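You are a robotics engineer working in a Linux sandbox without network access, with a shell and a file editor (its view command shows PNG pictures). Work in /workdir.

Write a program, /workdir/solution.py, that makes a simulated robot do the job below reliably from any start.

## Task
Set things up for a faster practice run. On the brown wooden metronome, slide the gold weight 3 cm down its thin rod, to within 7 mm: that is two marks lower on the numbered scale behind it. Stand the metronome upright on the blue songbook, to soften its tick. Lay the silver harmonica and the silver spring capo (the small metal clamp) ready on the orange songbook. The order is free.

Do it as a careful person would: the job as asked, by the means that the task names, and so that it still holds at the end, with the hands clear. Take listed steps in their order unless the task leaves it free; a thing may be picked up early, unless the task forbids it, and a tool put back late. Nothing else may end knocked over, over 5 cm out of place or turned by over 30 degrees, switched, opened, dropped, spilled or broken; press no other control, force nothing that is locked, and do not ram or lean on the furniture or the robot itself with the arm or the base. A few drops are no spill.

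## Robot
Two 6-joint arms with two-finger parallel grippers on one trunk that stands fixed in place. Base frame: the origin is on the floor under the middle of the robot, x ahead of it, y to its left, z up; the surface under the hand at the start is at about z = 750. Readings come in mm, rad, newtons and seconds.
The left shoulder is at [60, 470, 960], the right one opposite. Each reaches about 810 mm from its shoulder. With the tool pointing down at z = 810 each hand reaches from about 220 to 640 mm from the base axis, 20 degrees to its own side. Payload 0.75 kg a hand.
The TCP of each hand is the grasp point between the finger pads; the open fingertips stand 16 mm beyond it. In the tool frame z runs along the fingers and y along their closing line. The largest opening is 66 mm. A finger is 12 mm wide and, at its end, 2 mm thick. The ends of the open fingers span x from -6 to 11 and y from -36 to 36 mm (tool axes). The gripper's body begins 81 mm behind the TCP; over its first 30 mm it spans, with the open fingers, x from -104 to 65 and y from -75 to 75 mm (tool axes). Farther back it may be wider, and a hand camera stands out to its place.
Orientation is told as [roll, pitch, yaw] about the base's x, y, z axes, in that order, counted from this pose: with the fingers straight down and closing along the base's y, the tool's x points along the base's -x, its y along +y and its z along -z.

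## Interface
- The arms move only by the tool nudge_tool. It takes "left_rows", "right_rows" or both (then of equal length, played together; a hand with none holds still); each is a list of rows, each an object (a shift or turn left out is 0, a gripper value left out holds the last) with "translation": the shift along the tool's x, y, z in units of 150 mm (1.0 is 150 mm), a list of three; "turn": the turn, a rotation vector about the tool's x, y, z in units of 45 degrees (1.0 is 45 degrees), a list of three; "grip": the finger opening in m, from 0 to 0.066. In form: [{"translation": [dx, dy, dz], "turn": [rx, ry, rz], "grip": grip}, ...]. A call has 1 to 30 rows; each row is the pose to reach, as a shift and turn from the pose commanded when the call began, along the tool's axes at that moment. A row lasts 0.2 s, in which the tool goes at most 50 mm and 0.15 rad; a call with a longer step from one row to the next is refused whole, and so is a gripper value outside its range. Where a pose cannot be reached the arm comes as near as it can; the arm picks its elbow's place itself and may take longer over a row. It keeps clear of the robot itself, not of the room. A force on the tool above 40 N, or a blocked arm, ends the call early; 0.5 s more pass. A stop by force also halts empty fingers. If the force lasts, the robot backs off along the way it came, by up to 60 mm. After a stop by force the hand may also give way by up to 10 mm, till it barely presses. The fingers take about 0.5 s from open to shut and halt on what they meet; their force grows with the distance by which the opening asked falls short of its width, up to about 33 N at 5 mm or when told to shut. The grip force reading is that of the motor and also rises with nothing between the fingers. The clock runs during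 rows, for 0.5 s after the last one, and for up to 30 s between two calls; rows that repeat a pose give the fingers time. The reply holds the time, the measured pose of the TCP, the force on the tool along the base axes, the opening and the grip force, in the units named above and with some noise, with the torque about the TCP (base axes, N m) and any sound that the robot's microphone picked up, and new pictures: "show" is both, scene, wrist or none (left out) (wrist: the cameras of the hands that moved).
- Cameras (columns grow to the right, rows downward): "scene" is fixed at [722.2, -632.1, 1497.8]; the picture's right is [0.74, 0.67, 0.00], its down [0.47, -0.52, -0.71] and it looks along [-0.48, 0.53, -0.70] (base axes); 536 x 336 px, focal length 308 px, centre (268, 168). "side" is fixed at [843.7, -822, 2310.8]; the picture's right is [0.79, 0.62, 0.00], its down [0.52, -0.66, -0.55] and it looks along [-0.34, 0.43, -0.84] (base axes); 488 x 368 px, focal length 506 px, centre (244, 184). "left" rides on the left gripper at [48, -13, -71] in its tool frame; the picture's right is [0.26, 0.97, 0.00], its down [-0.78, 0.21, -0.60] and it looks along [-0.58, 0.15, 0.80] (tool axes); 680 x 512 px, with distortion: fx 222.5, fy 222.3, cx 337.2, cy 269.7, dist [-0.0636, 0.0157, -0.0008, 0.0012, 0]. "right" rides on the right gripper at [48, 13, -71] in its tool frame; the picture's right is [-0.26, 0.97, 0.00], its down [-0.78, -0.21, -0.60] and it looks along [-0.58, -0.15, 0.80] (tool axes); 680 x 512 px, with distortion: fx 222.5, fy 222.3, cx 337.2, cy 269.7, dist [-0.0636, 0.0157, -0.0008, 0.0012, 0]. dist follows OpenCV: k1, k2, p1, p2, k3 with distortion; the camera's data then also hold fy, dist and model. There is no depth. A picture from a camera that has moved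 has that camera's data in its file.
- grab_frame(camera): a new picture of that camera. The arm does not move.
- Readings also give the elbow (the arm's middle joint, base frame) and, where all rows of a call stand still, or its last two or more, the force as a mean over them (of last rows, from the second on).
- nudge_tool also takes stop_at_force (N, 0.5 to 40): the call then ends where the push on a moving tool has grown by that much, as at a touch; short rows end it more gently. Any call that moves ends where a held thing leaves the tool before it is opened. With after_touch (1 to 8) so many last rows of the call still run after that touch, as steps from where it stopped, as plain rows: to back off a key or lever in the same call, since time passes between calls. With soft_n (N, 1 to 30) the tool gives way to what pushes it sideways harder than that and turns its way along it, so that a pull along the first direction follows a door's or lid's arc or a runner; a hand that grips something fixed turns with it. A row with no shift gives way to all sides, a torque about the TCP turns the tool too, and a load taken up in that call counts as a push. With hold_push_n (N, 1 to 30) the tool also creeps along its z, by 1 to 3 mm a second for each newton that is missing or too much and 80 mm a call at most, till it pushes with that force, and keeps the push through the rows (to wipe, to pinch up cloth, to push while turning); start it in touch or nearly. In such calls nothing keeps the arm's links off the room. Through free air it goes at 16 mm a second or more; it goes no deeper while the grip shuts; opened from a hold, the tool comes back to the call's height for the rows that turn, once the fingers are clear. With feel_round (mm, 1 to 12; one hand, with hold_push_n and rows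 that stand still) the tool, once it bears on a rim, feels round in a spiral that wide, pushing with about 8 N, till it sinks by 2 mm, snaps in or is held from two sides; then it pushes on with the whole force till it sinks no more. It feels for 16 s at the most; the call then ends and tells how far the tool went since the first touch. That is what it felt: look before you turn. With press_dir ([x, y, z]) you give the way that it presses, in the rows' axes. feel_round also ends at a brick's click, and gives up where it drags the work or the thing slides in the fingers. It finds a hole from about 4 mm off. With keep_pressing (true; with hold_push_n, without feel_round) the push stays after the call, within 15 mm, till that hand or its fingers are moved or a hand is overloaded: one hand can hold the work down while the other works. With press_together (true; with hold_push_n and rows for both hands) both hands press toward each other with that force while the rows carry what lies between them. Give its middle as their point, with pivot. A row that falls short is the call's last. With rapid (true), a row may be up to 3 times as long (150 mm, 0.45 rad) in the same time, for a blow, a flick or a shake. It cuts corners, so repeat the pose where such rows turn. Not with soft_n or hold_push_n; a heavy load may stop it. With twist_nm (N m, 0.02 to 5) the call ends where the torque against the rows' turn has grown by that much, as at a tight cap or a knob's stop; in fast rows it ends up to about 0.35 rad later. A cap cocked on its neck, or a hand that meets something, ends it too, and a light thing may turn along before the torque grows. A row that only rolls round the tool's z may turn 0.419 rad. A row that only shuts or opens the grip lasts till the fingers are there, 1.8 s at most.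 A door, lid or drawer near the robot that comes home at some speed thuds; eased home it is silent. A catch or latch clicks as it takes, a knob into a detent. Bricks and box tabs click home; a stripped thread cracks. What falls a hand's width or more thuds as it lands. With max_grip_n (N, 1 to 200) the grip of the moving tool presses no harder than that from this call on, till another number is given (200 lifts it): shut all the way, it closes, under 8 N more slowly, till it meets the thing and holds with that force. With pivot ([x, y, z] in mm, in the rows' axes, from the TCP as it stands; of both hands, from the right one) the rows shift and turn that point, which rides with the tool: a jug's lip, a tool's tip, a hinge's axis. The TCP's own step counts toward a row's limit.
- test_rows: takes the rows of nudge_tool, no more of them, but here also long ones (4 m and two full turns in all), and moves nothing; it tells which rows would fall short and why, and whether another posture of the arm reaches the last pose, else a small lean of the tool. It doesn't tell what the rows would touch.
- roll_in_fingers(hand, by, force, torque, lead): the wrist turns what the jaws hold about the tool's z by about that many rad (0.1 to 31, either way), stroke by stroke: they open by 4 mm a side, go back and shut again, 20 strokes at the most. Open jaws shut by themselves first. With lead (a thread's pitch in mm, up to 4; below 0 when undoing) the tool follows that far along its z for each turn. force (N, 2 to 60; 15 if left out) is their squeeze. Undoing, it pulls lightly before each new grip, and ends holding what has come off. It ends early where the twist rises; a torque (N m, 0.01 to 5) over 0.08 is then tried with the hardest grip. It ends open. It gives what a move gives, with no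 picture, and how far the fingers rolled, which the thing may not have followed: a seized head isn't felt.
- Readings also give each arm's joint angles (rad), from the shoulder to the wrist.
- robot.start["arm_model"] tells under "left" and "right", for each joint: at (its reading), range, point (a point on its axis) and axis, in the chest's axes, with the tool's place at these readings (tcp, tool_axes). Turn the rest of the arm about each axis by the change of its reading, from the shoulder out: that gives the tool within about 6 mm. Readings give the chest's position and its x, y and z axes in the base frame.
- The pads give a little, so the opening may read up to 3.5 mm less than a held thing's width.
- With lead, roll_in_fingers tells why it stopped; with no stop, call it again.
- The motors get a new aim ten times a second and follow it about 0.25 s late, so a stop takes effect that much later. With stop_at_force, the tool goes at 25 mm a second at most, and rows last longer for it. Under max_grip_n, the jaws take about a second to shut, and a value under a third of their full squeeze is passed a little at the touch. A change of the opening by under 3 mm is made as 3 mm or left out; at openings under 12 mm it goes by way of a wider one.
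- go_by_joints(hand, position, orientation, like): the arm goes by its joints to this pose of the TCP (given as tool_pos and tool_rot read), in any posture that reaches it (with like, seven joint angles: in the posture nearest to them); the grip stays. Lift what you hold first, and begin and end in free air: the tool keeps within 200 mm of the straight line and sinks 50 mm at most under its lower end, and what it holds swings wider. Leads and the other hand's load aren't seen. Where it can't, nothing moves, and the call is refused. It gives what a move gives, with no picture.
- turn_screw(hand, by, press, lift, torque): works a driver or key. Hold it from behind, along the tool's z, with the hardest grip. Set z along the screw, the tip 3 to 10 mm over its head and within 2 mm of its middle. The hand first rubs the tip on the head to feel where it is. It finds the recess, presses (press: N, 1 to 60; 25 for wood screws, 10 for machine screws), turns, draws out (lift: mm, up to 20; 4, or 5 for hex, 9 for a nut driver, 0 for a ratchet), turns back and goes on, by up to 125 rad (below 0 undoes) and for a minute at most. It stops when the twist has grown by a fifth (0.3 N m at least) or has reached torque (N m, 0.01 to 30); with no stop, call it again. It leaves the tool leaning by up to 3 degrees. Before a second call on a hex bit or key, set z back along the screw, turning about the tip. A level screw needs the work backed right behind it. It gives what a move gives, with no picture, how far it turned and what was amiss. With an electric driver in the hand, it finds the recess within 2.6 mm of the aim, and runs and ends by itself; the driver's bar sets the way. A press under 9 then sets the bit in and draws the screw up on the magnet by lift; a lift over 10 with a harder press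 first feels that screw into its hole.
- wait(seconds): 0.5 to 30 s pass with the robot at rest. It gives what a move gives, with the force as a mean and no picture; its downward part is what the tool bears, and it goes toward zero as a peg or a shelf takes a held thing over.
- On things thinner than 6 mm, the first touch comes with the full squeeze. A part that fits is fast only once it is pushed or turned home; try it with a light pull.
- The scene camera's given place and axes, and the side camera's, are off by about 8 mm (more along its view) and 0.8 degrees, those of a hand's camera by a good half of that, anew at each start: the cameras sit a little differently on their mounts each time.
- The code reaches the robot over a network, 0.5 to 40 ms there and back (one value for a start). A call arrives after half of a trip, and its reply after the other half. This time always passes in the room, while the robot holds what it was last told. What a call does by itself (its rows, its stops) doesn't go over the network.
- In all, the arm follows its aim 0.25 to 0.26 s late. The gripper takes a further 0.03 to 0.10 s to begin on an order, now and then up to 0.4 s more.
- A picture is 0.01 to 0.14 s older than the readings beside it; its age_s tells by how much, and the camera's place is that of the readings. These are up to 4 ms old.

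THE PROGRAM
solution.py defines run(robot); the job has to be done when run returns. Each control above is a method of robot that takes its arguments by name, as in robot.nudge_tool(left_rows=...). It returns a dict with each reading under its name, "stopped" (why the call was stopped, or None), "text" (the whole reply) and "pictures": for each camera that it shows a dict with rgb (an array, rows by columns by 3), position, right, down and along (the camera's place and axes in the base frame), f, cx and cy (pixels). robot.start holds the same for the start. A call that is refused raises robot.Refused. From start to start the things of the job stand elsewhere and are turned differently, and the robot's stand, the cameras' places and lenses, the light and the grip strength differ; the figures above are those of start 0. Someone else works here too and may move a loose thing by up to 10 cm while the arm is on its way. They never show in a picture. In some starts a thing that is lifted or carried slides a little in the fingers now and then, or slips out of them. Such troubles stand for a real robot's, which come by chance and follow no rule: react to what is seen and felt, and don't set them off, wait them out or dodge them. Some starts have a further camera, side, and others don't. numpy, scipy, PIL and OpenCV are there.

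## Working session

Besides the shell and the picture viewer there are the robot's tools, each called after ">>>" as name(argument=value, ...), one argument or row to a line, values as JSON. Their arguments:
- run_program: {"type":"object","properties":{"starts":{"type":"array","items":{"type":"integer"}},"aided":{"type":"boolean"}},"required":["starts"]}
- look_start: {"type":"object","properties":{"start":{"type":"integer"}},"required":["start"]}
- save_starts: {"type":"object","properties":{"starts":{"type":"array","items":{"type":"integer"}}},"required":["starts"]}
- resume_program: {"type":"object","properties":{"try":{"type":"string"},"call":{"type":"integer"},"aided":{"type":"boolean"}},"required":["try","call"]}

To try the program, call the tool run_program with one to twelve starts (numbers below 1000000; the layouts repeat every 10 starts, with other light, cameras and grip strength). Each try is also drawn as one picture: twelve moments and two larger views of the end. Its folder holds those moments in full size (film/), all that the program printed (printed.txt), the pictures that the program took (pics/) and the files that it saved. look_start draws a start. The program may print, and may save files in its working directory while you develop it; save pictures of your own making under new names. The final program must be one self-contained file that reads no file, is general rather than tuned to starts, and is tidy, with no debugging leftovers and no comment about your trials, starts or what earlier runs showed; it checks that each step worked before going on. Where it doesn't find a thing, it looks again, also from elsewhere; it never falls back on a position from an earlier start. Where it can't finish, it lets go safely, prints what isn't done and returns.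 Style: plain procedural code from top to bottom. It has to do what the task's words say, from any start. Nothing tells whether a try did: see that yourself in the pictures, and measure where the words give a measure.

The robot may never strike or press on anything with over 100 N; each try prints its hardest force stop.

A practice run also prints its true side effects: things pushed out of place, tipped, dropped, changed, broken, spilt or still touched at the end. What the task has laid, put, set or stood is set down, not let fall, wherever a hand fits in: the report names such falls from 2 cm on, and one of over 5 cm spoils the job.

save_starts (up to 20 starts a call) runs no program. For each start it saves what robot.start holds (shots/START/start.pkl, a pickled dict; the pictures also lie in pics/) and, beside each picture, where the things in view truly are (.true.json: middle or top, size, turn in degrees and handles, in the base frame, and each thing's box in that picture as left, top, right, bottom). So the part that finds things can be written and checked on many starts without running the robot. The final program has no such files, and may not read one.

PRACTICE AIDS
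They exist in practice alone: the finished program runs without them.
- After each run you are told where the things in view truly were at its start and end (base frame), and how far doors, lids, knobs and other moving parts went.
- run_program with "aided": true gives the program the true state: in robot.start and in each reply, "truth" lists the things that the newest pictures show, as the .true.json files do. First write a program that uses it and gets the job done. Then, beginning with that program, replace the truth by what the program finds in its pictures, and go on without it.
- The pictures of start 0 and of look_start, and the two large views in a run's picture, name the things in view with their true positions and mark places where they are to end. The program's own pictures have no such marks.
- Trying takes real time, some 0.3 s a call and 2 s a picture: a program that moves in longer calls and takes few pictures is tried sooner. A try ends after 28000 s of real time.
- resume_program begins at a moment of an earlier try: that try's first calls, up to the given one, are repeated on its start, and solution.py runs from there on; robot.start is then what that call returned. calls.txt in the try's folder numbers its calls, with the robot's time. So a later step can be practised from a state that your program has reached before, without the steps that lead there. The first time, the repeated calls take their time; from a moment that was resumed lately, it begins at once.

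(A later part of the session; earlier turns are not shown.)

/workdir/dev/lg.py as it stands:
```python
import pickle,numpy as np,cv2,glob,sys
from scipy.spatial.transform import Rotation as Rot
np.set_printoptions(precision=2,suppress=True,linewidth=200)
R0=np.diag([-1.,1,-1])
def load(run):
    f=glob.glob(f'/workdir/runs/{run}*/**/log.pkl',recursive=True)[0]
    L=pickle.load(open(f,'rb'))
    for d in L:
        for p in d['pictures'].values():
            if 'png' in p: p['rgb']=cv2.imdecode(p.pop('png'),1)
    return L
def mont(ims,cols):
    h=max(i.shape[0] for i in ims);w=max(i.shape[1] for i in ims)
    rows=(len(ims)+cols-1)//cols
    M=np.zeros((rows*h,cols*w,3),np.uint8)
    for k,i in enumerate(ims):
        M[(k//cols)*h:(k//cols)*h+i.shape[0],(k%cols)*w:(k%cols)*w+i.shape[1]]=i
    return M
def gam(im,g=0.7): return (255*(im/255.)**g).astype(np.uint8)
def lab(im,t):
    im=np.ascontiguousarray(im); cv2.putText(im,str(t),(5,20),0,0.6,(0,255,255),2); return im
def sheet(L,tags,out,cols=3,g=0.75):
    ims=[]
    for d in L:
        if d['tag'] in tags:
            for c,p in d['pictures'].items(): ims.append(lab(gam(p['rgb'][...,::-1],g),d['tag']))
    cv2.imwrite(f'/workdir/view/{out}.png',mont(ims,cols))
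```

>>> run_program(
  starts=[5,2,10],
  aided=true,
)

```text
start 5: the program ran to its end; ended at 126 s after 58 calls; force stops 0; side effects: none; picture: runs/003_start5/film.png
truly, at the start (base frame, mm): harmonica middle [448.0, -348.0, 760.0], turned -160.0 degrees; songbook middle [390.0, -76.0, 756.0], turned -105.0 degrees; metronome weight middle [477.0, 408.0, 893.0], slid to -0.0 (shut -45.0, open 15.0); metronome middle [506.0, 409.0, 861.0], turned -88.0 degrees; songbook middle [406.0, 114.0, 756.0], turned 90.0 degrees; ukulele capo middle [417.0, -249.0, 755.0], turned 37.0 degrees; metronome winding key middle [517.0, 339.0, 800.0], turned to 0.0 degrees (shut 0.0, open 2880.0); metronome pendulum middle [477.0, 408.0, 779.0], turned to -0.0 degrees (shut -32.0, open 32.0); capo lever middle [435.0, -228.0, 755.0], turned to 0.0 degrees (shut 0.0, open -24.0); instrument cleaner spray middle [700.0, 580.0, 862.0], turned -78.0 degrees
truly, at the end (base frame, mm): harmonica middle [448.0, -348.0, 760.0], turned -160.0 degrees; songbook middle [390.0, -76.0, 756.0], turned -105.0 degrees; metronome middle [506.0, 409.0, 861.0], turned -88.0 degrees; songbook middle [406.0, 114.0, 756.0], turned 90.0 degrees; ukulele capo middle [417.0, -249.0, 755.0], turned 37.0 degrees; capo lever middle [435.0, -228.0, 755.0], turned to 0.0 degrees (shut 0.0, open -24.0); spruce ukulele a string middle [673.0, -47.0, 816.0], slid to 0.0 (shut 0.0, open 3.0); spruce ukulele e string middle [684.0, -47.0, 816.0], slid to 0.0 (shut 0.0, open 3.0); spruce ukulele c string middle [695.0, -47.0, 816.0], slid to 0.0 (shut 0.0, open 3.0); spruce ukulele g string middle [706.0, -47.0, 816.0], slid to 0.0 (shut 0.0, open 3.0); spruce ukulele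 middle [690.0, -39.0, 787.0], turned 180.0 degrees; spruce ukulele a string tuning peg middle [648.0, -277.0, 774.0], turned to 0.0 degrees (shut 0.0, open 360.0); spruce ukulele e string tuning peg middle [648.0, -311.0, 765.0], turned to 0.0 degrees (shut 0.0, open 360.0)
truly, parts that move: metronome weight slides from -45 (shut) to 15 (open) mm: -0 at the start, -0 to -0 on the way, -0 at the end; metronome winding key turns from 0 (shut) to 2880 (open) degrees: 0 at the start, 0 to 0 on the way, 0 at the end; metronome pendulum turns from -32 (shut) to 32 (open) degrees: -0 at the start, -0 to -0 on the way, -0 at the end; capo lever turns from 0 (shut) to -24 (open) degrees: 0 at the start, 0 to 0 on the way, 0 at the end; spruce ukulele a string slides from 0 (shut) to 3 (open) mm: 0 at the start, 0 to 0 on the way, 0 at the end; spruce ukulele e string slides from 0 (shut) to 3 (open) mm: 0 at the start, 0 to 0 on the way, 0 at the end; spruce ukulele c string slides from 0 (shut) to 3 (open) mm: 0 at the start, 0 to 0 on the way, 0 at the end; spruce ukulele g string slides from 0 (shut) to 3 (open) mm: 0 at the start, 0 to 0 on the way, 0 at the end
.2] [ -3.3   0.4 -47.5] F [5.0, 10.4, -1.2] w 15.0 0.1 None
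v2 right to [ 395.1 -197.9 1030. ] err [-139.9   19.6   -5.5] [ -1.5   0.1 -47.7] F [4.6, 13.3, 4.9] w 15.0 0.1 None
v3 right to [ 411.3   -2.  1044.7] err [ -4.8 -62.5  -6.8] [ -0.9  -0.2 -47.7] F [-16.0, -17.2, -9.2] w 15.0 0.1 None
v4 right to [ 354.4  -23.4 1035.2] err [  3.1 -15.7  -5.1] [ -0.9   0.1 -39.4] F [-16.8, -28.5, -13.3] w 15.0 0.1 None
v5 right to [371.  -45.4 958.3] err [-16.3 -19.2 -19.1] [ -2.6   0.5 -39.5] F [14.7, 23.0, 3.4] w 15.0 0.0 None
v6 right to [419.1 -23.  971.8] err [-14.3 -56.9  -4.3] [ -0.9  -0.1 -39.7] F [-19.2, -20.6, -7.5] w 15.0 0.1 None
v7 right to [447.1 -37.  943.5] err [-29.7 -71.  -18.8] [ -2.2   1.3 -39.2] F [19.6, 20.2, 2.0] w 15.0 0.0 None
v8 right to [ 260.   -54.  1029.6] err [ 5.6 53.4 -3.9] [ -0.9   0.1 -39.9] F [-5.8, -29.3, -9.8] w 15.0 0.0 None
v9 right to [ 407.5   20.  1012.1] err [ -0.2 -54.   -5.7] [  0.5  -3.8 -49. ] F [5.0, 8.0, 4.5] w 15.0 0.0 None
v10 right to [ 267.3  -74.7 1040.2] err [-25.4  81.9 -15.2] [  0.5  -3.4 -48.7] F [-3.0, -28.5, -9.3] w 15.0 0.0 None
v11 right to [ 280.2  -50.1 1069.5] err [-16.3  67.  -13.6] [  0.7  -3.5 -48.4] F [-0.6, -7.1, 0.0] w 15.0 0.1 None
v12 right to [416.9 -21.7 932.4] err [-30.9 -47.3 -18.3] [ -0.6  -3.5 -48.7] F [12.7, 18.1, 2.6] w 15.0 0.0 None
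v13 right to [ 260.   -71.3 1070.2] err [-23.3  86.3 -15.5] [  0.8  -3.4 -49. ] F [-3.4, -33.2, -13.2] w 15.0 0.0 None
v14 right to [ 324.  -100.5 1016.9] err [-63.1  50.6 -24.3] [ -0.6  -3.9 -49. ] F [4.5, 20.1, 2.1] w 15.0 0.1 None
v15 right to [419.7 -18.3 943.3] err [-31.  -53.   -3.2] [  0.7  -3.8 -48.4] F [-14.8, -19.7, -5.4] w 15.0 0.1 None
v16 right to [ 384.7  -35.3 1054.4] err [-33.6 -18.6 -26.4] [ -1.5  -3.4 -49.1] F [-2.4, -3.1, -10.1] w 15.0 0.1 None
v17 right to [353.6  -6.6 968.4] err [ -1.8 -11.5   0.4] [  2.2  -1.8 -64.3] F [-13.5, -24.0, -6.6] w 15.0 0.2 None
v18 right to [ 393.6    4.1 1049.4] err [-41.9 -19.7 -80.8] [-10.1  -2.1 133.4] F [3.7, 5.6, 5.3] w 15.0 0.1 None
v19 right to [ 260.  -240.2 1096.2] err [ 119.2  233.4 -119.2] [  48.2   38.6 -158.8] F [-3.3, -5.7, 0.6] w 15.0 0.2 None
v20 right to [ 365.8 -190.8  987.4] err [  5.4 180.  -69.6] [-37.9 -44.5 155.1] F [3.7, 4.4, -5.5] w 15.0 0.0 None
v21 right to [ 376.8    4.9 1039.9] err [  -6.3  -16.3 -118.7] [-11.9   2.3 106.2] F [19.2, 32.1, 3.7] w 15.0 0.1 None
back right to [ 330. -200. 1090.] err [  69.8  194.3 -137.2] [   8.4  -10.6 -144.6] F [-0.4, 1.0, 2.5] w 15.0 0.1 None

start 2: the program ran to its end; ended at 128 s after 58 calls; force stops 0; side effects: none; picture: runs/003_start2/film.png
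truly, at the start (base frame, mm): harmonica middle [543.0, -265.0, 760.0], turned -127.0 degrees; songbook middle [455.0, -120.0, 756.0], turned 87.0 degrees; metronome middle [457.0, 391.0, 861.0], turned 99.0 degrees; songbook middle [502.0, 129.0, 756.0], turned 101.0 degrees; ukulele capo middle [384.0, -279.0, 755.0], turned 101.0 degrees; capo lever middle [372.0, -253.0, 755.0], turned to 0.0 degrees (shut 0.0, open -24.0); metronome winding key middle [438.0, 459.0, 800.0], turned to 0.0 degrees (shut 0.0, open 2880.0); spruce ukulele a string middle [723.0, -97.0, 816.0], slid to 0.0 (shut 0.0, open 3.0); spruce ukulele e string middle [734.0, -97.0, 816.0], slid to 0.0 (shut 0.0, open 3.0); spruce ukulele c string middle [745.0, -97.0, 816.0], slid to 0.0 (shut 0.0, open 3.0); instrument cleaner spray trigger middle [744.0, 560.0, 930.0], turned to -0.0 degrees (shut 0.0, open 20.0)
truly, at the end (base frame, mm): harmonica middle [543.0, -265.0, 760.0], turned -127.0 degrees; songbook middle [455.0, -120.0, 756.0], turned 87.0 degrees; metronome middle [457.0, 391.0, 861.0], turned 99.0 degrees; songbook middle [502.0, 129.0, 756.0], turned 101.0 degrees; ukulele capo middle [384.0, -279.0, 755.0], turned 101.0 degrees; capo lever middle [372.0, -253.0, 755.0], turned to 0.0 degrees (shut 0.0, open -24.0)
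truly, parts that move: capo lever turns from 0 (shut) to -24 (open) degrees: 0 at the start, 0 to 0 on the way, 0 at the end; metronome winding key turns from 0 (shut) to 2880 (open) degrees: 0 at the start, 0 to 0 on the way, 0 at the end; spruce ukulele a string slides from 0 (shut) to 3 (open) mm: 0 at the start, 0 to 0 on the way, 0 at the end; spruce ukulele e string slides from 0 (shut) to 3 (open) mm: 0 at the start, 0 to 0 on the way, 0 at the end; spruce ukulele c string slides from 0 (shut) to 3 (open) mm: 0 at the start, 0 to 0 on the way, 0 at the end; instrument cleaner spray trigger turns from 0 (shut) to 20 (open) degrees: -0 at the start, -0 to -0 on the way, -0 at the end; metronome weight slides from -45 (shut) to 15 (open) mm: -0 at the start, -0 to -0 on the way, -0 at the end; metronome pendulum turns from -32 (shut) to 32 (open) degrees: -0 at the start, -0 to -0 on the way, -0 at the end
8, 6.0] w 15.0 0.1 None
v1 right to [ 426.9 -147.6 1023.6] err [-30.5 -84.4  -1.3] [-1.4  1.7 -0.1] F [13.9, 7.8, 2.5] w 15.0 0.0 None
v2 right to [ 293.4  -20.7 1069.1] err [-30.8 -86.8   6.1] [-0.8  0.4  0.3] F [-2.6, -14.2, -7.4] w 15.0 0.2 None
v3 right to [490.8 -34.5 952.4] err [-31.  -87.2   3.8] [-0.6  0.4  0.1] F [-20.5, -17.0, -6.4] w 15.0 0.0 None
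v4 right to [ 476.5 -236.8 1044.1] err [-29.6 -83.8  -2.2] [-0.5  2.1 -0.2] F [-2.8, 1.0, -8.0] w 15.0 0.0 None
v5 right to [ 379.9 -240.5 1009. ] err [-29.1 -88.1   4.8] [-0.2  1.2  0.3] F [12.4, 0.3, 2.1] w 15.0 0.2 None
v6 right to [ 493.2  -26.8 1009.9] err [-29.9 -84.7   4.5] [-0.7  0.6  0.2] F [-21.8, -20.2, -11.1] w 15.0 0.0 None
v7 right to [ 296.9 -242.6 1020.3] err [-30.6 -85.1   9.4] [-0.4  0.5  0.1] F [9.0, 6.7, 3.3] w 15.0 0.0 None
v8 right to [479.7 -24.4 961.5] err [-33.6 -87.2   5. ] [-0.7  0.8 -0.4] F [-17.5, -16.2, -5.2] w 15.0 0.0 None
v9 right to [ 445.9   -7.9 1051.4] err [-29.8 -86.3   6.8] [-0.3  0.7 -0.4] F [-19.8, -21.1, -12.5] w 15.0 0.1 None
v10 right to [ 491.6  -96.  1054.5] err [-27.5 -82.8  -8.1] [-1.5  2.1  0.5] F [20.3, 13.3, 7.0] w 15.0 0.2 None
v11 right to [456.8 -17.8 947.9] err [-29.9 -87.3  10.3] [-0.   0.4 -0.4] F [3.4, 2.2, 6.3] w 15.0 0.0 None
v12 right to [ 505.4  -22.2 1000.9] err [-32.5 -83.9   5. ] [-0.7  0.6  0.4] F [-8.8, -7.6, -1.6] w 15.0 0.1 None
v13 right to [ 260.   -29.3 1020.1] err [-31.5 -85.6   7.3] [-0.7  0.4 -0.1] F [0.7, -13.3, -3.1] w 15.0 0.1 None
v14 right to [528.5 -59.1 949.4] err [-32.7 -87.3   5.2] [-1.   0.9 -0.1] F [-20.5, -13.1, -5.4] w 15.0 0.1 None
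v15 right to [ 482.1  -59.5 1006.4] err [-30.  -84.3  -9.3] [-1.5  2.1  0.2] F [-2.8, -4.1, -7.4] w 15.0 0.1 None
v16 right to [ 408.7  -69.8 1050.3] err [-29.9 -83.4  -3.5] [-1.5  1.6 -0.4] F [12.2, 14.2, 4.6] w 15.0 0.2 None
v17 right to [437.9 -43.  941.8] err [-37.3 -88.    5. ] [-0.9  0.9  0.3] F [-11.3, -11.8, -2.1] w 15.0 0.0 None
v18 right to [482.6 -30.3 974.5] err [-32.7 -85.3   4.7] [-0.6  0.6 -0.2] F [-20.0, -17.3, -7.1] w 15.0 0.0 None
v19 right to [ 340.2 -101.4 1042.6] err [-28.8 -82.9   1.9] [-1.2  1.2 -0.1] F [8.9, 10.8, 4.9] w 15.0 0.0 None
v20 right to [383.5 -78.  961.3] err [-34.  -84.3   6.5] [-0.7  0.6  0.3] F [-9.7, -10.2, -3.0] w 15.0 0.0 None
v21 right to [474.4 -22.4 950.9] err [-33.1 -84.2   7. ] [-0.5  0.6 -0.1] F [-18.0, -17.8, -6.2] w 15.0 0.1 None
back right to [ 330. -200. 1090.] err [-28.3 -82.6   2.9] [-0.8  1.1  0.3] F [10.8, 9.1, 6.0] w 15.0 0.0 None

start 10: the program ran to its end; ended at 132 s after 58 calls; force stops 0; side effects: metronome is still touched; picture: runs/003_start10/film.png
truly, at the start (base frame, mm): harmonica middle [469.0, -384.0, 760.0], turned 39.0 degrees; songbook middle [440.0, -120.0, 756.0], turned -90.0 degrees; metronome middle [356.0, 350.0, 861.0], turned -69.0 degrees; songbook middle [453.0, 66.0, 756.0], turned -83.0 degrees; ukulele capo middle [344.0, -355.0, 755.0], turned -165.0 degrees; metronome winding key middle [388.0, 287.0, 800.0], turned to 0.0 degrees (shut 0.0, open 2880.0); capo lever middle [319.0, -368.0, 755.0], turned to 0.0 degrees (shut 0.0, open -24.0); metronome pendulum middle [329.0, 340.0, 779.0], turned to 0.0 degrees (shut -32.0, open 32.0); spruce ukulele a string middle [673.0, -97.0, 816.0], slid to 0.0 (shut 0.0, open 3.0); spruce ukulele e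 string middle [684.0, -97.0, 816.0], slid to 0.0 (shut 0.0, open 3.0); spruce ukulele c string middle [695.0, -97.0, 816.0], slid to 0.0 (shut 0.0, open 3.0); spruce ukulele g string middle [706.0, -97.0, 816.0], slid to 0.0 (shut 0.0, open 3.0)
truly, at the end (base frame, mm): harmonica middle [469.0, -384.0, 760.0], turned 39.0 degrees; songbook middle [440.0, -120.0, 756.0], turned -90.0 degrees; metronome middle [217.0, 422.0, 831.0], turned -120.0 degrees; songbook middle [453.0, 66.0, 756.0], turned -83.0 degrees; ukulele capo middle [344.0, -355.0, 755.0], turned -165.0 degrees; spruce ukulele a string middle [673.0, -97.0, 816.0], slid to 0.0 (shut 0.0, open 3.0); spruce ukulele e string middle [684.0, -97.0, 816.0], slid to 0.0 (shut 0.0, open 3.0); spruce ukulele c string middle [695.0, -97.0, 816.0], slid to 0.0 (shut 0.0, open 3.0); capo lever middle [319.0, -368.0, 755.0], turned to 0.0 degrees (shut 0.0, open -24.0); spruce ukulele g string middle [706.0, -97.0, 816.0], slid to 0.0 (shut 0.0, open 3.0); spruce ukulele a string tuning peg middle [648.0, -327.0, 774.0], turned to 0.0 degrees (shut 0.0, open 360.0); spruce ukulele e string tuning peg middle [648.0, -361.0, 765.0], turned to 0.0 degrees (shut 0.0, open 360.0); spruce ukulele middle [690.0, -89.0, 787.0], turned 180.0 degrees; spruce ukulele g string tuning peg middle [732.0, -327.0, 774.0], turned to -0.0 degrees (shut 0.0, open 360.0); spruce ukulele c string tuning peg middle [732.0, -361.0, 766.0], turned to -0.0 degrees (shut 0.0, open 360.0); instrument cleaner spray middle [700.0, 530.0, 862.0], turned -78.0 degrees
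truly, parts that move: metronome winding key turns from 0 (shut) to 2880 (open) degrees: 0 at the start, 0 to 0 on the way, -0 at the end; capo lever turns from 0 (shut) to -24 (open) degrees: 0 at the start, 0 to 0 on the way, 0 at the end; metronome pendulum turns from -32 (shut) to 32 (open) degrees: 0 at the start, -20.4 to 0 on the way, -20.4 at the end; spruce ukulele a string slides from 0 (shut) to 3 (open) mm: 0 at the start, 0 to 0 on the way, 0 at the end; spruce ukulele e string slides from 0 (shut) to 3 (open) mm: 0 at the start, 0 to 0 on the way, 0 at the end; spruce ukulele c string slides from 0 (shut) to 3 (open) mm: 0 at the start, 0 to 0 on the way, 0 at the end; spruce ukulele g string slides from 0 (shut) to 3 (open) mm: 0 at the start, 0 to 0 on the way, 0 at the end; metronome weight slides from -45 (shut) to 15 (open) mm: -0 at the start, -0 to -0 on the way, -0 at the end
3 None
v1 right to [ 471.3 -171.4  970.4] err [-20.1 -59.2  -7.8] [-1.1  2.   0.3] F [18.9, 7.7, 0.8] w 15.0 0.1 None
v2 right to [ 468.4 -264.  1054.8] err [-17.9 -58.4  -9.6] [-0.6  2.6 -0. ] F [-2.1, 1.1, -9.2] w 15.0 0.0 None
v3 right to [446.6 -37.7 993.4] err [-19.8 -60.8   3.5] [-0.5  0.8 -0.2] F [-17.9, -20.1, -7.9] w 15.0 0.0 None
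v4 right to [292.9 -95.  979.1] err [-18.8 -59.1  -2.1] [-1.3  0.9 -0.1] F [6.2, 13.2, -1.4] w 15.0 0.1 None
v5 right to [ 323.8 -229.6 1086.2] err [-19.  -58.1  -4.1] [-0.9  1.9  0. ] F [0.3, 2.9, -8.8] w 15.0 0.0 None
v6 right to [488.6 -34.4 965.9] err [-18.2 -62.1   1.8] [-0.6  1.  -0.1] F [-25.6, -23.6, -9.0] w 15.0 0.1 None
v7 right to [371.9 -94.7 984.7] err [-17.6 -59.1  -7.7] [-1.7  1.6  0.1] F [14.8, 14.3, 2.2] w 15.0 0.1 None
v8 right to [438.5 -93.6 948.9] err [-21.6 -61.1   2.3] [-0.5  0.7  0.1] F [-15.0, -13.1, -4.9] w 15.0 0.1 None
v9 right to [ 492.7  -97.1 1050.3] err [-18.7 -57.5   1.8] [-0.6  0.6  0. ] F [-24.3, -17.8, -12.8] w 15.0 0.1 None
v10 right to [ 439.9  -86.8 1035.1] err [-15.  -57.5 -13.6] [-1.6  2.   0.4] F [21.4, 18.6, 8.0] w 15.0 0.0 None
v11 right to [ 260.   -46.2 1007.7] err [-18.7 -57.   -6.5] [-1.5  0.8  0.1] F [4.2, 18.4, 0.3] w 15.0 0.2 None
v12 right to [449.3 -81.7 987.3] err [-20.6 -62.2   1.3] [-0.7  0.4  0. ] F [-18.3, -15.3, -7.3] w 15.0 0.1 None
v13 right to [ 399.2 -135.9  956.4] err [-19.5 -58.5  -6.3] [-1.4  1.6  0.2] F [14.2, 10.9, 0.5] w 15.0 0.0 None
v14 right to [ 468.9 -235.   996.3] err [-23.1 -60.1   1.7] [-0.7  0.9  0.3] F [-15.6, -0.7, -3.7] w 15.0 0.1 None
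v15 right to [475.7 -45.9 951.6] err [-19.1 -60.3   1.5] [-0.5  0.9  0.2] F [-23.0, -21.0, -7.5] w 15.0 0.1 None
v16 right to [ 284.  -109.8 1055. ] err [-15.1 -57.6  -1.2] [-1.1  0.9  0.1] F [6.7, 13.1, 4.1] w 15.0 0.1 None
v17 right to [ 388.1 -195.4  986.9] err [-22.9 -60.    3.7] [-0.7  0.6  0. ] F [-13.4, -3.3, -3.6] w 15.0 0.2 None
v18 right to [ 439.6  -65.8 1020.8] err [-19.2 -62.2  -0.3] [-0.6  0.9  0.1] F [-18.9, -19.1, -9.4] w 15.0 0.1 None
v19 right to [ 409.7 -131.5  991.9] err [-18.2 -58.2  -7.4] [-1.4  2.   0.2] F [15.0, 10.0, 3.0] w 15.0 0.1 None
v20 right to [ 420.4 -160.   956.7] err [-21.7 -62.6   2. ] [-0.5  0.9  0.2] F [-13.7, -9.0, -4.0] w 15.0 0.1 None
v21 right to [485.6 -47.7 989.6] err [ -54.9 -124.8  -15.9] [-7.6 -7.  94.1] F [-15.7, -12.4, -5.3] w 15.0 0.0 None
back right to [ 330. -200. 1090.] err [ 102.4   25.6 -116.1] [  10.6   -4.6 -132.7] F [-15.0, -12.6, -6.3] w 15.0 0.1 None
```

```bash
cd /workdir; grep -E "^(park|g66|v[0-9] |v1[0-9] left|back)" runs/003_start10/printed.txt | cut -c1-120 | head -34; cd dev; python3 -c "
from lg import *
L=load('003_start10')
print(L[1]['text'][:100].replace(chr(10),'|'))
import re
for d in L:
    x=[l for l in d['text'].split(chr(10)) if not re.match('(left_|right_|chest|time)',l) and 'joints allow' not in l]
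    if x: print(d['tag'],x)
"
```

```text
park right to [ 330. -480. 1090.] err [ 4.   0.9 -6.6] [ 0.2  1.4 -0. ] F [11.2, 0.7, 3.3] w 66.0 0.1 None
g66 left to [ 466.5   30.  1020. ] err [-59.2  28.4  12.3] [0.5 0.4 0.1] F [-9.6, 10.2, -4.2] w 66.0 0.1 None
v0 left to [ 428.1  -33.5 1078.6] err [-19.6  90.7 -61.7] [  2.7  -0.4 103.5] F [5.8, -4.5, -1.6] w 15.0 0.0 None
v1 left to [ 407.5  118.2 1044.6] err [-143.5 -113.9  -47.3] [  1.3  -0.5 103.2] F [-6.8, 27.5, -8.9] w 15.0 0.0 None
v2 left to [ 463.8  105.9 1098. ] err [-201.8  -47.4  -57.9] [  1.9  -1.6 103.3] F [5.4, -21.3, 7.0] w 15.0 0.0 None
v3 left to [ 444.   -23.3 1061.5] err [-53.2  91.7 -47.7] [  1.   -0.7 102.9] F [-18.6, 21.3, -10.7] w 15.0 0.1 None
v4 left to [ 339.8   82.1 1054.3] err [ 22.3 -61.7 -42.5] [ 3.2 17.1 86.3] F [-7.6, 13.9, -4.4] w 15.0 0.0 None
v5 left to [ 260.     8.8 1112.7] err [102.4  10.9 -99.6] [-5.5 21.8 42.7] F [-0.1, 1.7, 2.0] w 15.0 0.2 None
v6 left to [4.303e+02 9.000e-01 1.030e+03] err [  24.   107.9 -160.3] [-4.6 21.9 43.3] F [-22.7, 15.3, -1.7] w 15.0 0.0 
v7 left to [ 468.5  270.5 1069.4] err [-157.1   69.3 -164.1] [-4.7 22.5 42.7] F [11.4, -3.8, -3.7] w 15.0 0.1 None
v8 left to [ 410.3  156.5 1104. ] err [ -51.9   72.1 -146.5] [-5.1 21.8 43. ] F [-10.4, 7.4, -3.7] w 15.0 0.0 None
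v9 left to [ 432.1   -4.9 1055.3] err [  34.3  115.6 -162.2] [-4.5 22.  42.6] F [-18.6, 13.0, -3.2] w 15.0 0.1 None
v10 left to [ 260.   155.6 1116.5] err [   5.5  -26.9 -101. ] [-3.8 21.7 43.9] F [6.4, -15.0, 4.1] w 15.0 0.2 None
v11 left to [ 442.9  -13.8 1065.7] err [  41.8  129.8 -165.6] [-4.6 21.8 43. ] F [-26.8, 17.4, -3.9] w 15.0 0.0 None
v12 left to [ 502.5    6.4 1039.2] err [  -0.   154.5 -182.7] [-4.9 21.8 42.4] F [1.1, -0.7, 5.6] w 15.0 0.1 None
v13 left to [4.0970e+02 5.0000e-01 1.0405e+03] err [  34.5   99.5 -169.8] [-3.2 22.8 43.5] F [19.5, -15.2, -1.4] w 15.0 
v14 left to [ 260.    51.1 1081. ] err [  64.3   -2.8 -105.7] [-3.7 21.9 43. ] F [-5.5, 11.8, -7.6] w 15.0 0.1 None
v15 left to [4.516e+02 2.000e-01 1.030e+03] err [  18.3  124.1 -168.3] [-4.4 22.2 42.7] F [-20.8, 12.4, 0.5] w 15.0 0.0 
v16 left to [ 429.3   88.8 1071.2] err [ -22.9   91.7 -166.3] [-3.5 23.  43.1] F [14.4, -9.8, -1.5] w 15.0 0.1 None
v17 left to [ 260.    69.3 1069.6] err [ 48.2  -8.9 -94.1] [-4.7 21.6 42.9] F [-7.1, 18.3, -5.4] w 15.0 0.0 None
v18 left to [ 437.1   30.5 1069.2] err [  13.9  115.9 -162.3] [-4.9 21.9 42.8] F [-21.3, 11.9, -2.4] w 15.0 0.0 None
v19 left to [ 424.1  190.3 1076.6] err [ -87.2   61.1 -151.7] [-4.4 22.3 42.7] F [12.1, -5.4, -1.5] w 15.0 0.0 None
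back left to [ 330.  200. 1090.] err [ -56.     3.3 -120.1] [-4.  22.3 43.1] F [11.6, -7.5, -0.3] w 15.0 0.2 None
park left to [ 330.  480. 1090.] err [-0.7 -0.4 -2.5] [ 0.1  0.9 -0. ] F [-11.1, -1.2, -8.9] w 15.0 0.0 None
g66 right to [ 466.5  -30.  1020. ] err [-17.1 -61.6  -0.9] [-0.7  0.7  0.1] F [-14.7, -15.0, -5.7] w 66.0 0.2 None
v0 right to [437.4 -34.9 956.4] err [-18.2 -61.  -15.9] [-1.9  1.9 -0.4] F [22.1, 21.4, 3.1] w 15.0 0.3 None
v1 right to [ 471.3 -171.4  970.4] err [-20.1 -59.2  -7.8] [-1.1  2.   0.3] F [18.9, 7.7, 0.8] w 15.0 0.1 None
v2 right to [ 468.4 -264.  1054.8] err [-17.9 -58.4  -9.6] [-0.6  2.6 -0. ] F [-2.1, 1.1, -9.2] w 15.0 0.0 None
v3 right to [446.6 -37.7 993.4] err [-19.8 -60.8   3.5] [-0.5  0.8 -0.2] F [-17.9, -20.1, -7.9] w 15.0 0.0 None
v4 right to [292.9 -95.  979.1] err [-18.8 -59.1  -2.1] [-1.3  0.9 -0.1] F [6.2, 13.2, -1.4] w 15.0 0.1 None
v5 right to [ 323.8 -229.6 1086.2] err [-19.  -58.1  -4.1] [-0.9  1.9  0. ] F [0.3, 2.9, -8.8] w 15.0 0.0 None
v6 right to [488.6 -34.4 965.9] err [-18.2 -62.1   1.8] [-0.6  1.  -0.1] F [-25.6, -23.6, -9.0] w 15.0 0.1 None
v7 right to [371.9 -94.7 984.7] err [-17.6 -59.1  -7.7] [-1.7  1.6  0.1] F [14.8, 14.3, 2.2] w 15.0 0.1 None
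v8 right to [438.5 -93.6 948.9] err [-21.6 -61.1   2.3] [-0.5  0.7  0.1] F [-15.0, -13.1, -4.9] w 15.0 0.1 None
time: 0.8|left_tool_pos: [260.0, 128.7, 1083.3]|left_tool_rot: [0.012, 0.007, 0.0]|left_wrist_force:
g66 ['left hand out of reach, approached as far as the arm can: row 6 (row 6: the arm is stretched; short by 8.0 mm and 0.0 rad)']
v0 ['left hand out of reach, approached as far as the arm can: row 1 (row 1: the arm is stretched; short by 5.0 mm and 0.087 rad)']
v4 ['left hand out of reach, approached as far as the arm can: row 2 (row 2: the arm is stretched; short by 4.0 mm and 0.017 rad)']
v5 ['left hand out of reach, approached as far as the arm can: row 1 (row 1: the arm is stretched; short by 20.0 mm and 0.122 rad)']
g66 ['right hand out of reach, approached as far as the arm can: row 14 (row 14: the arm is stretched; short by 4.0 mm and 0.0 rad)']
v21 ['right hand out of reach, approached as far as the arm can: row 11 (row 11: joint 6 at its end (1 is at the shoulder); short by 7.0 mm and 0.157 rad)']
back ['right hand out of reach, approached as far as the arm can: row 1 (row 1: joint 6 at its end (1 is at the shoulder); short by 12.0 mm and 0.122 rad)']
```

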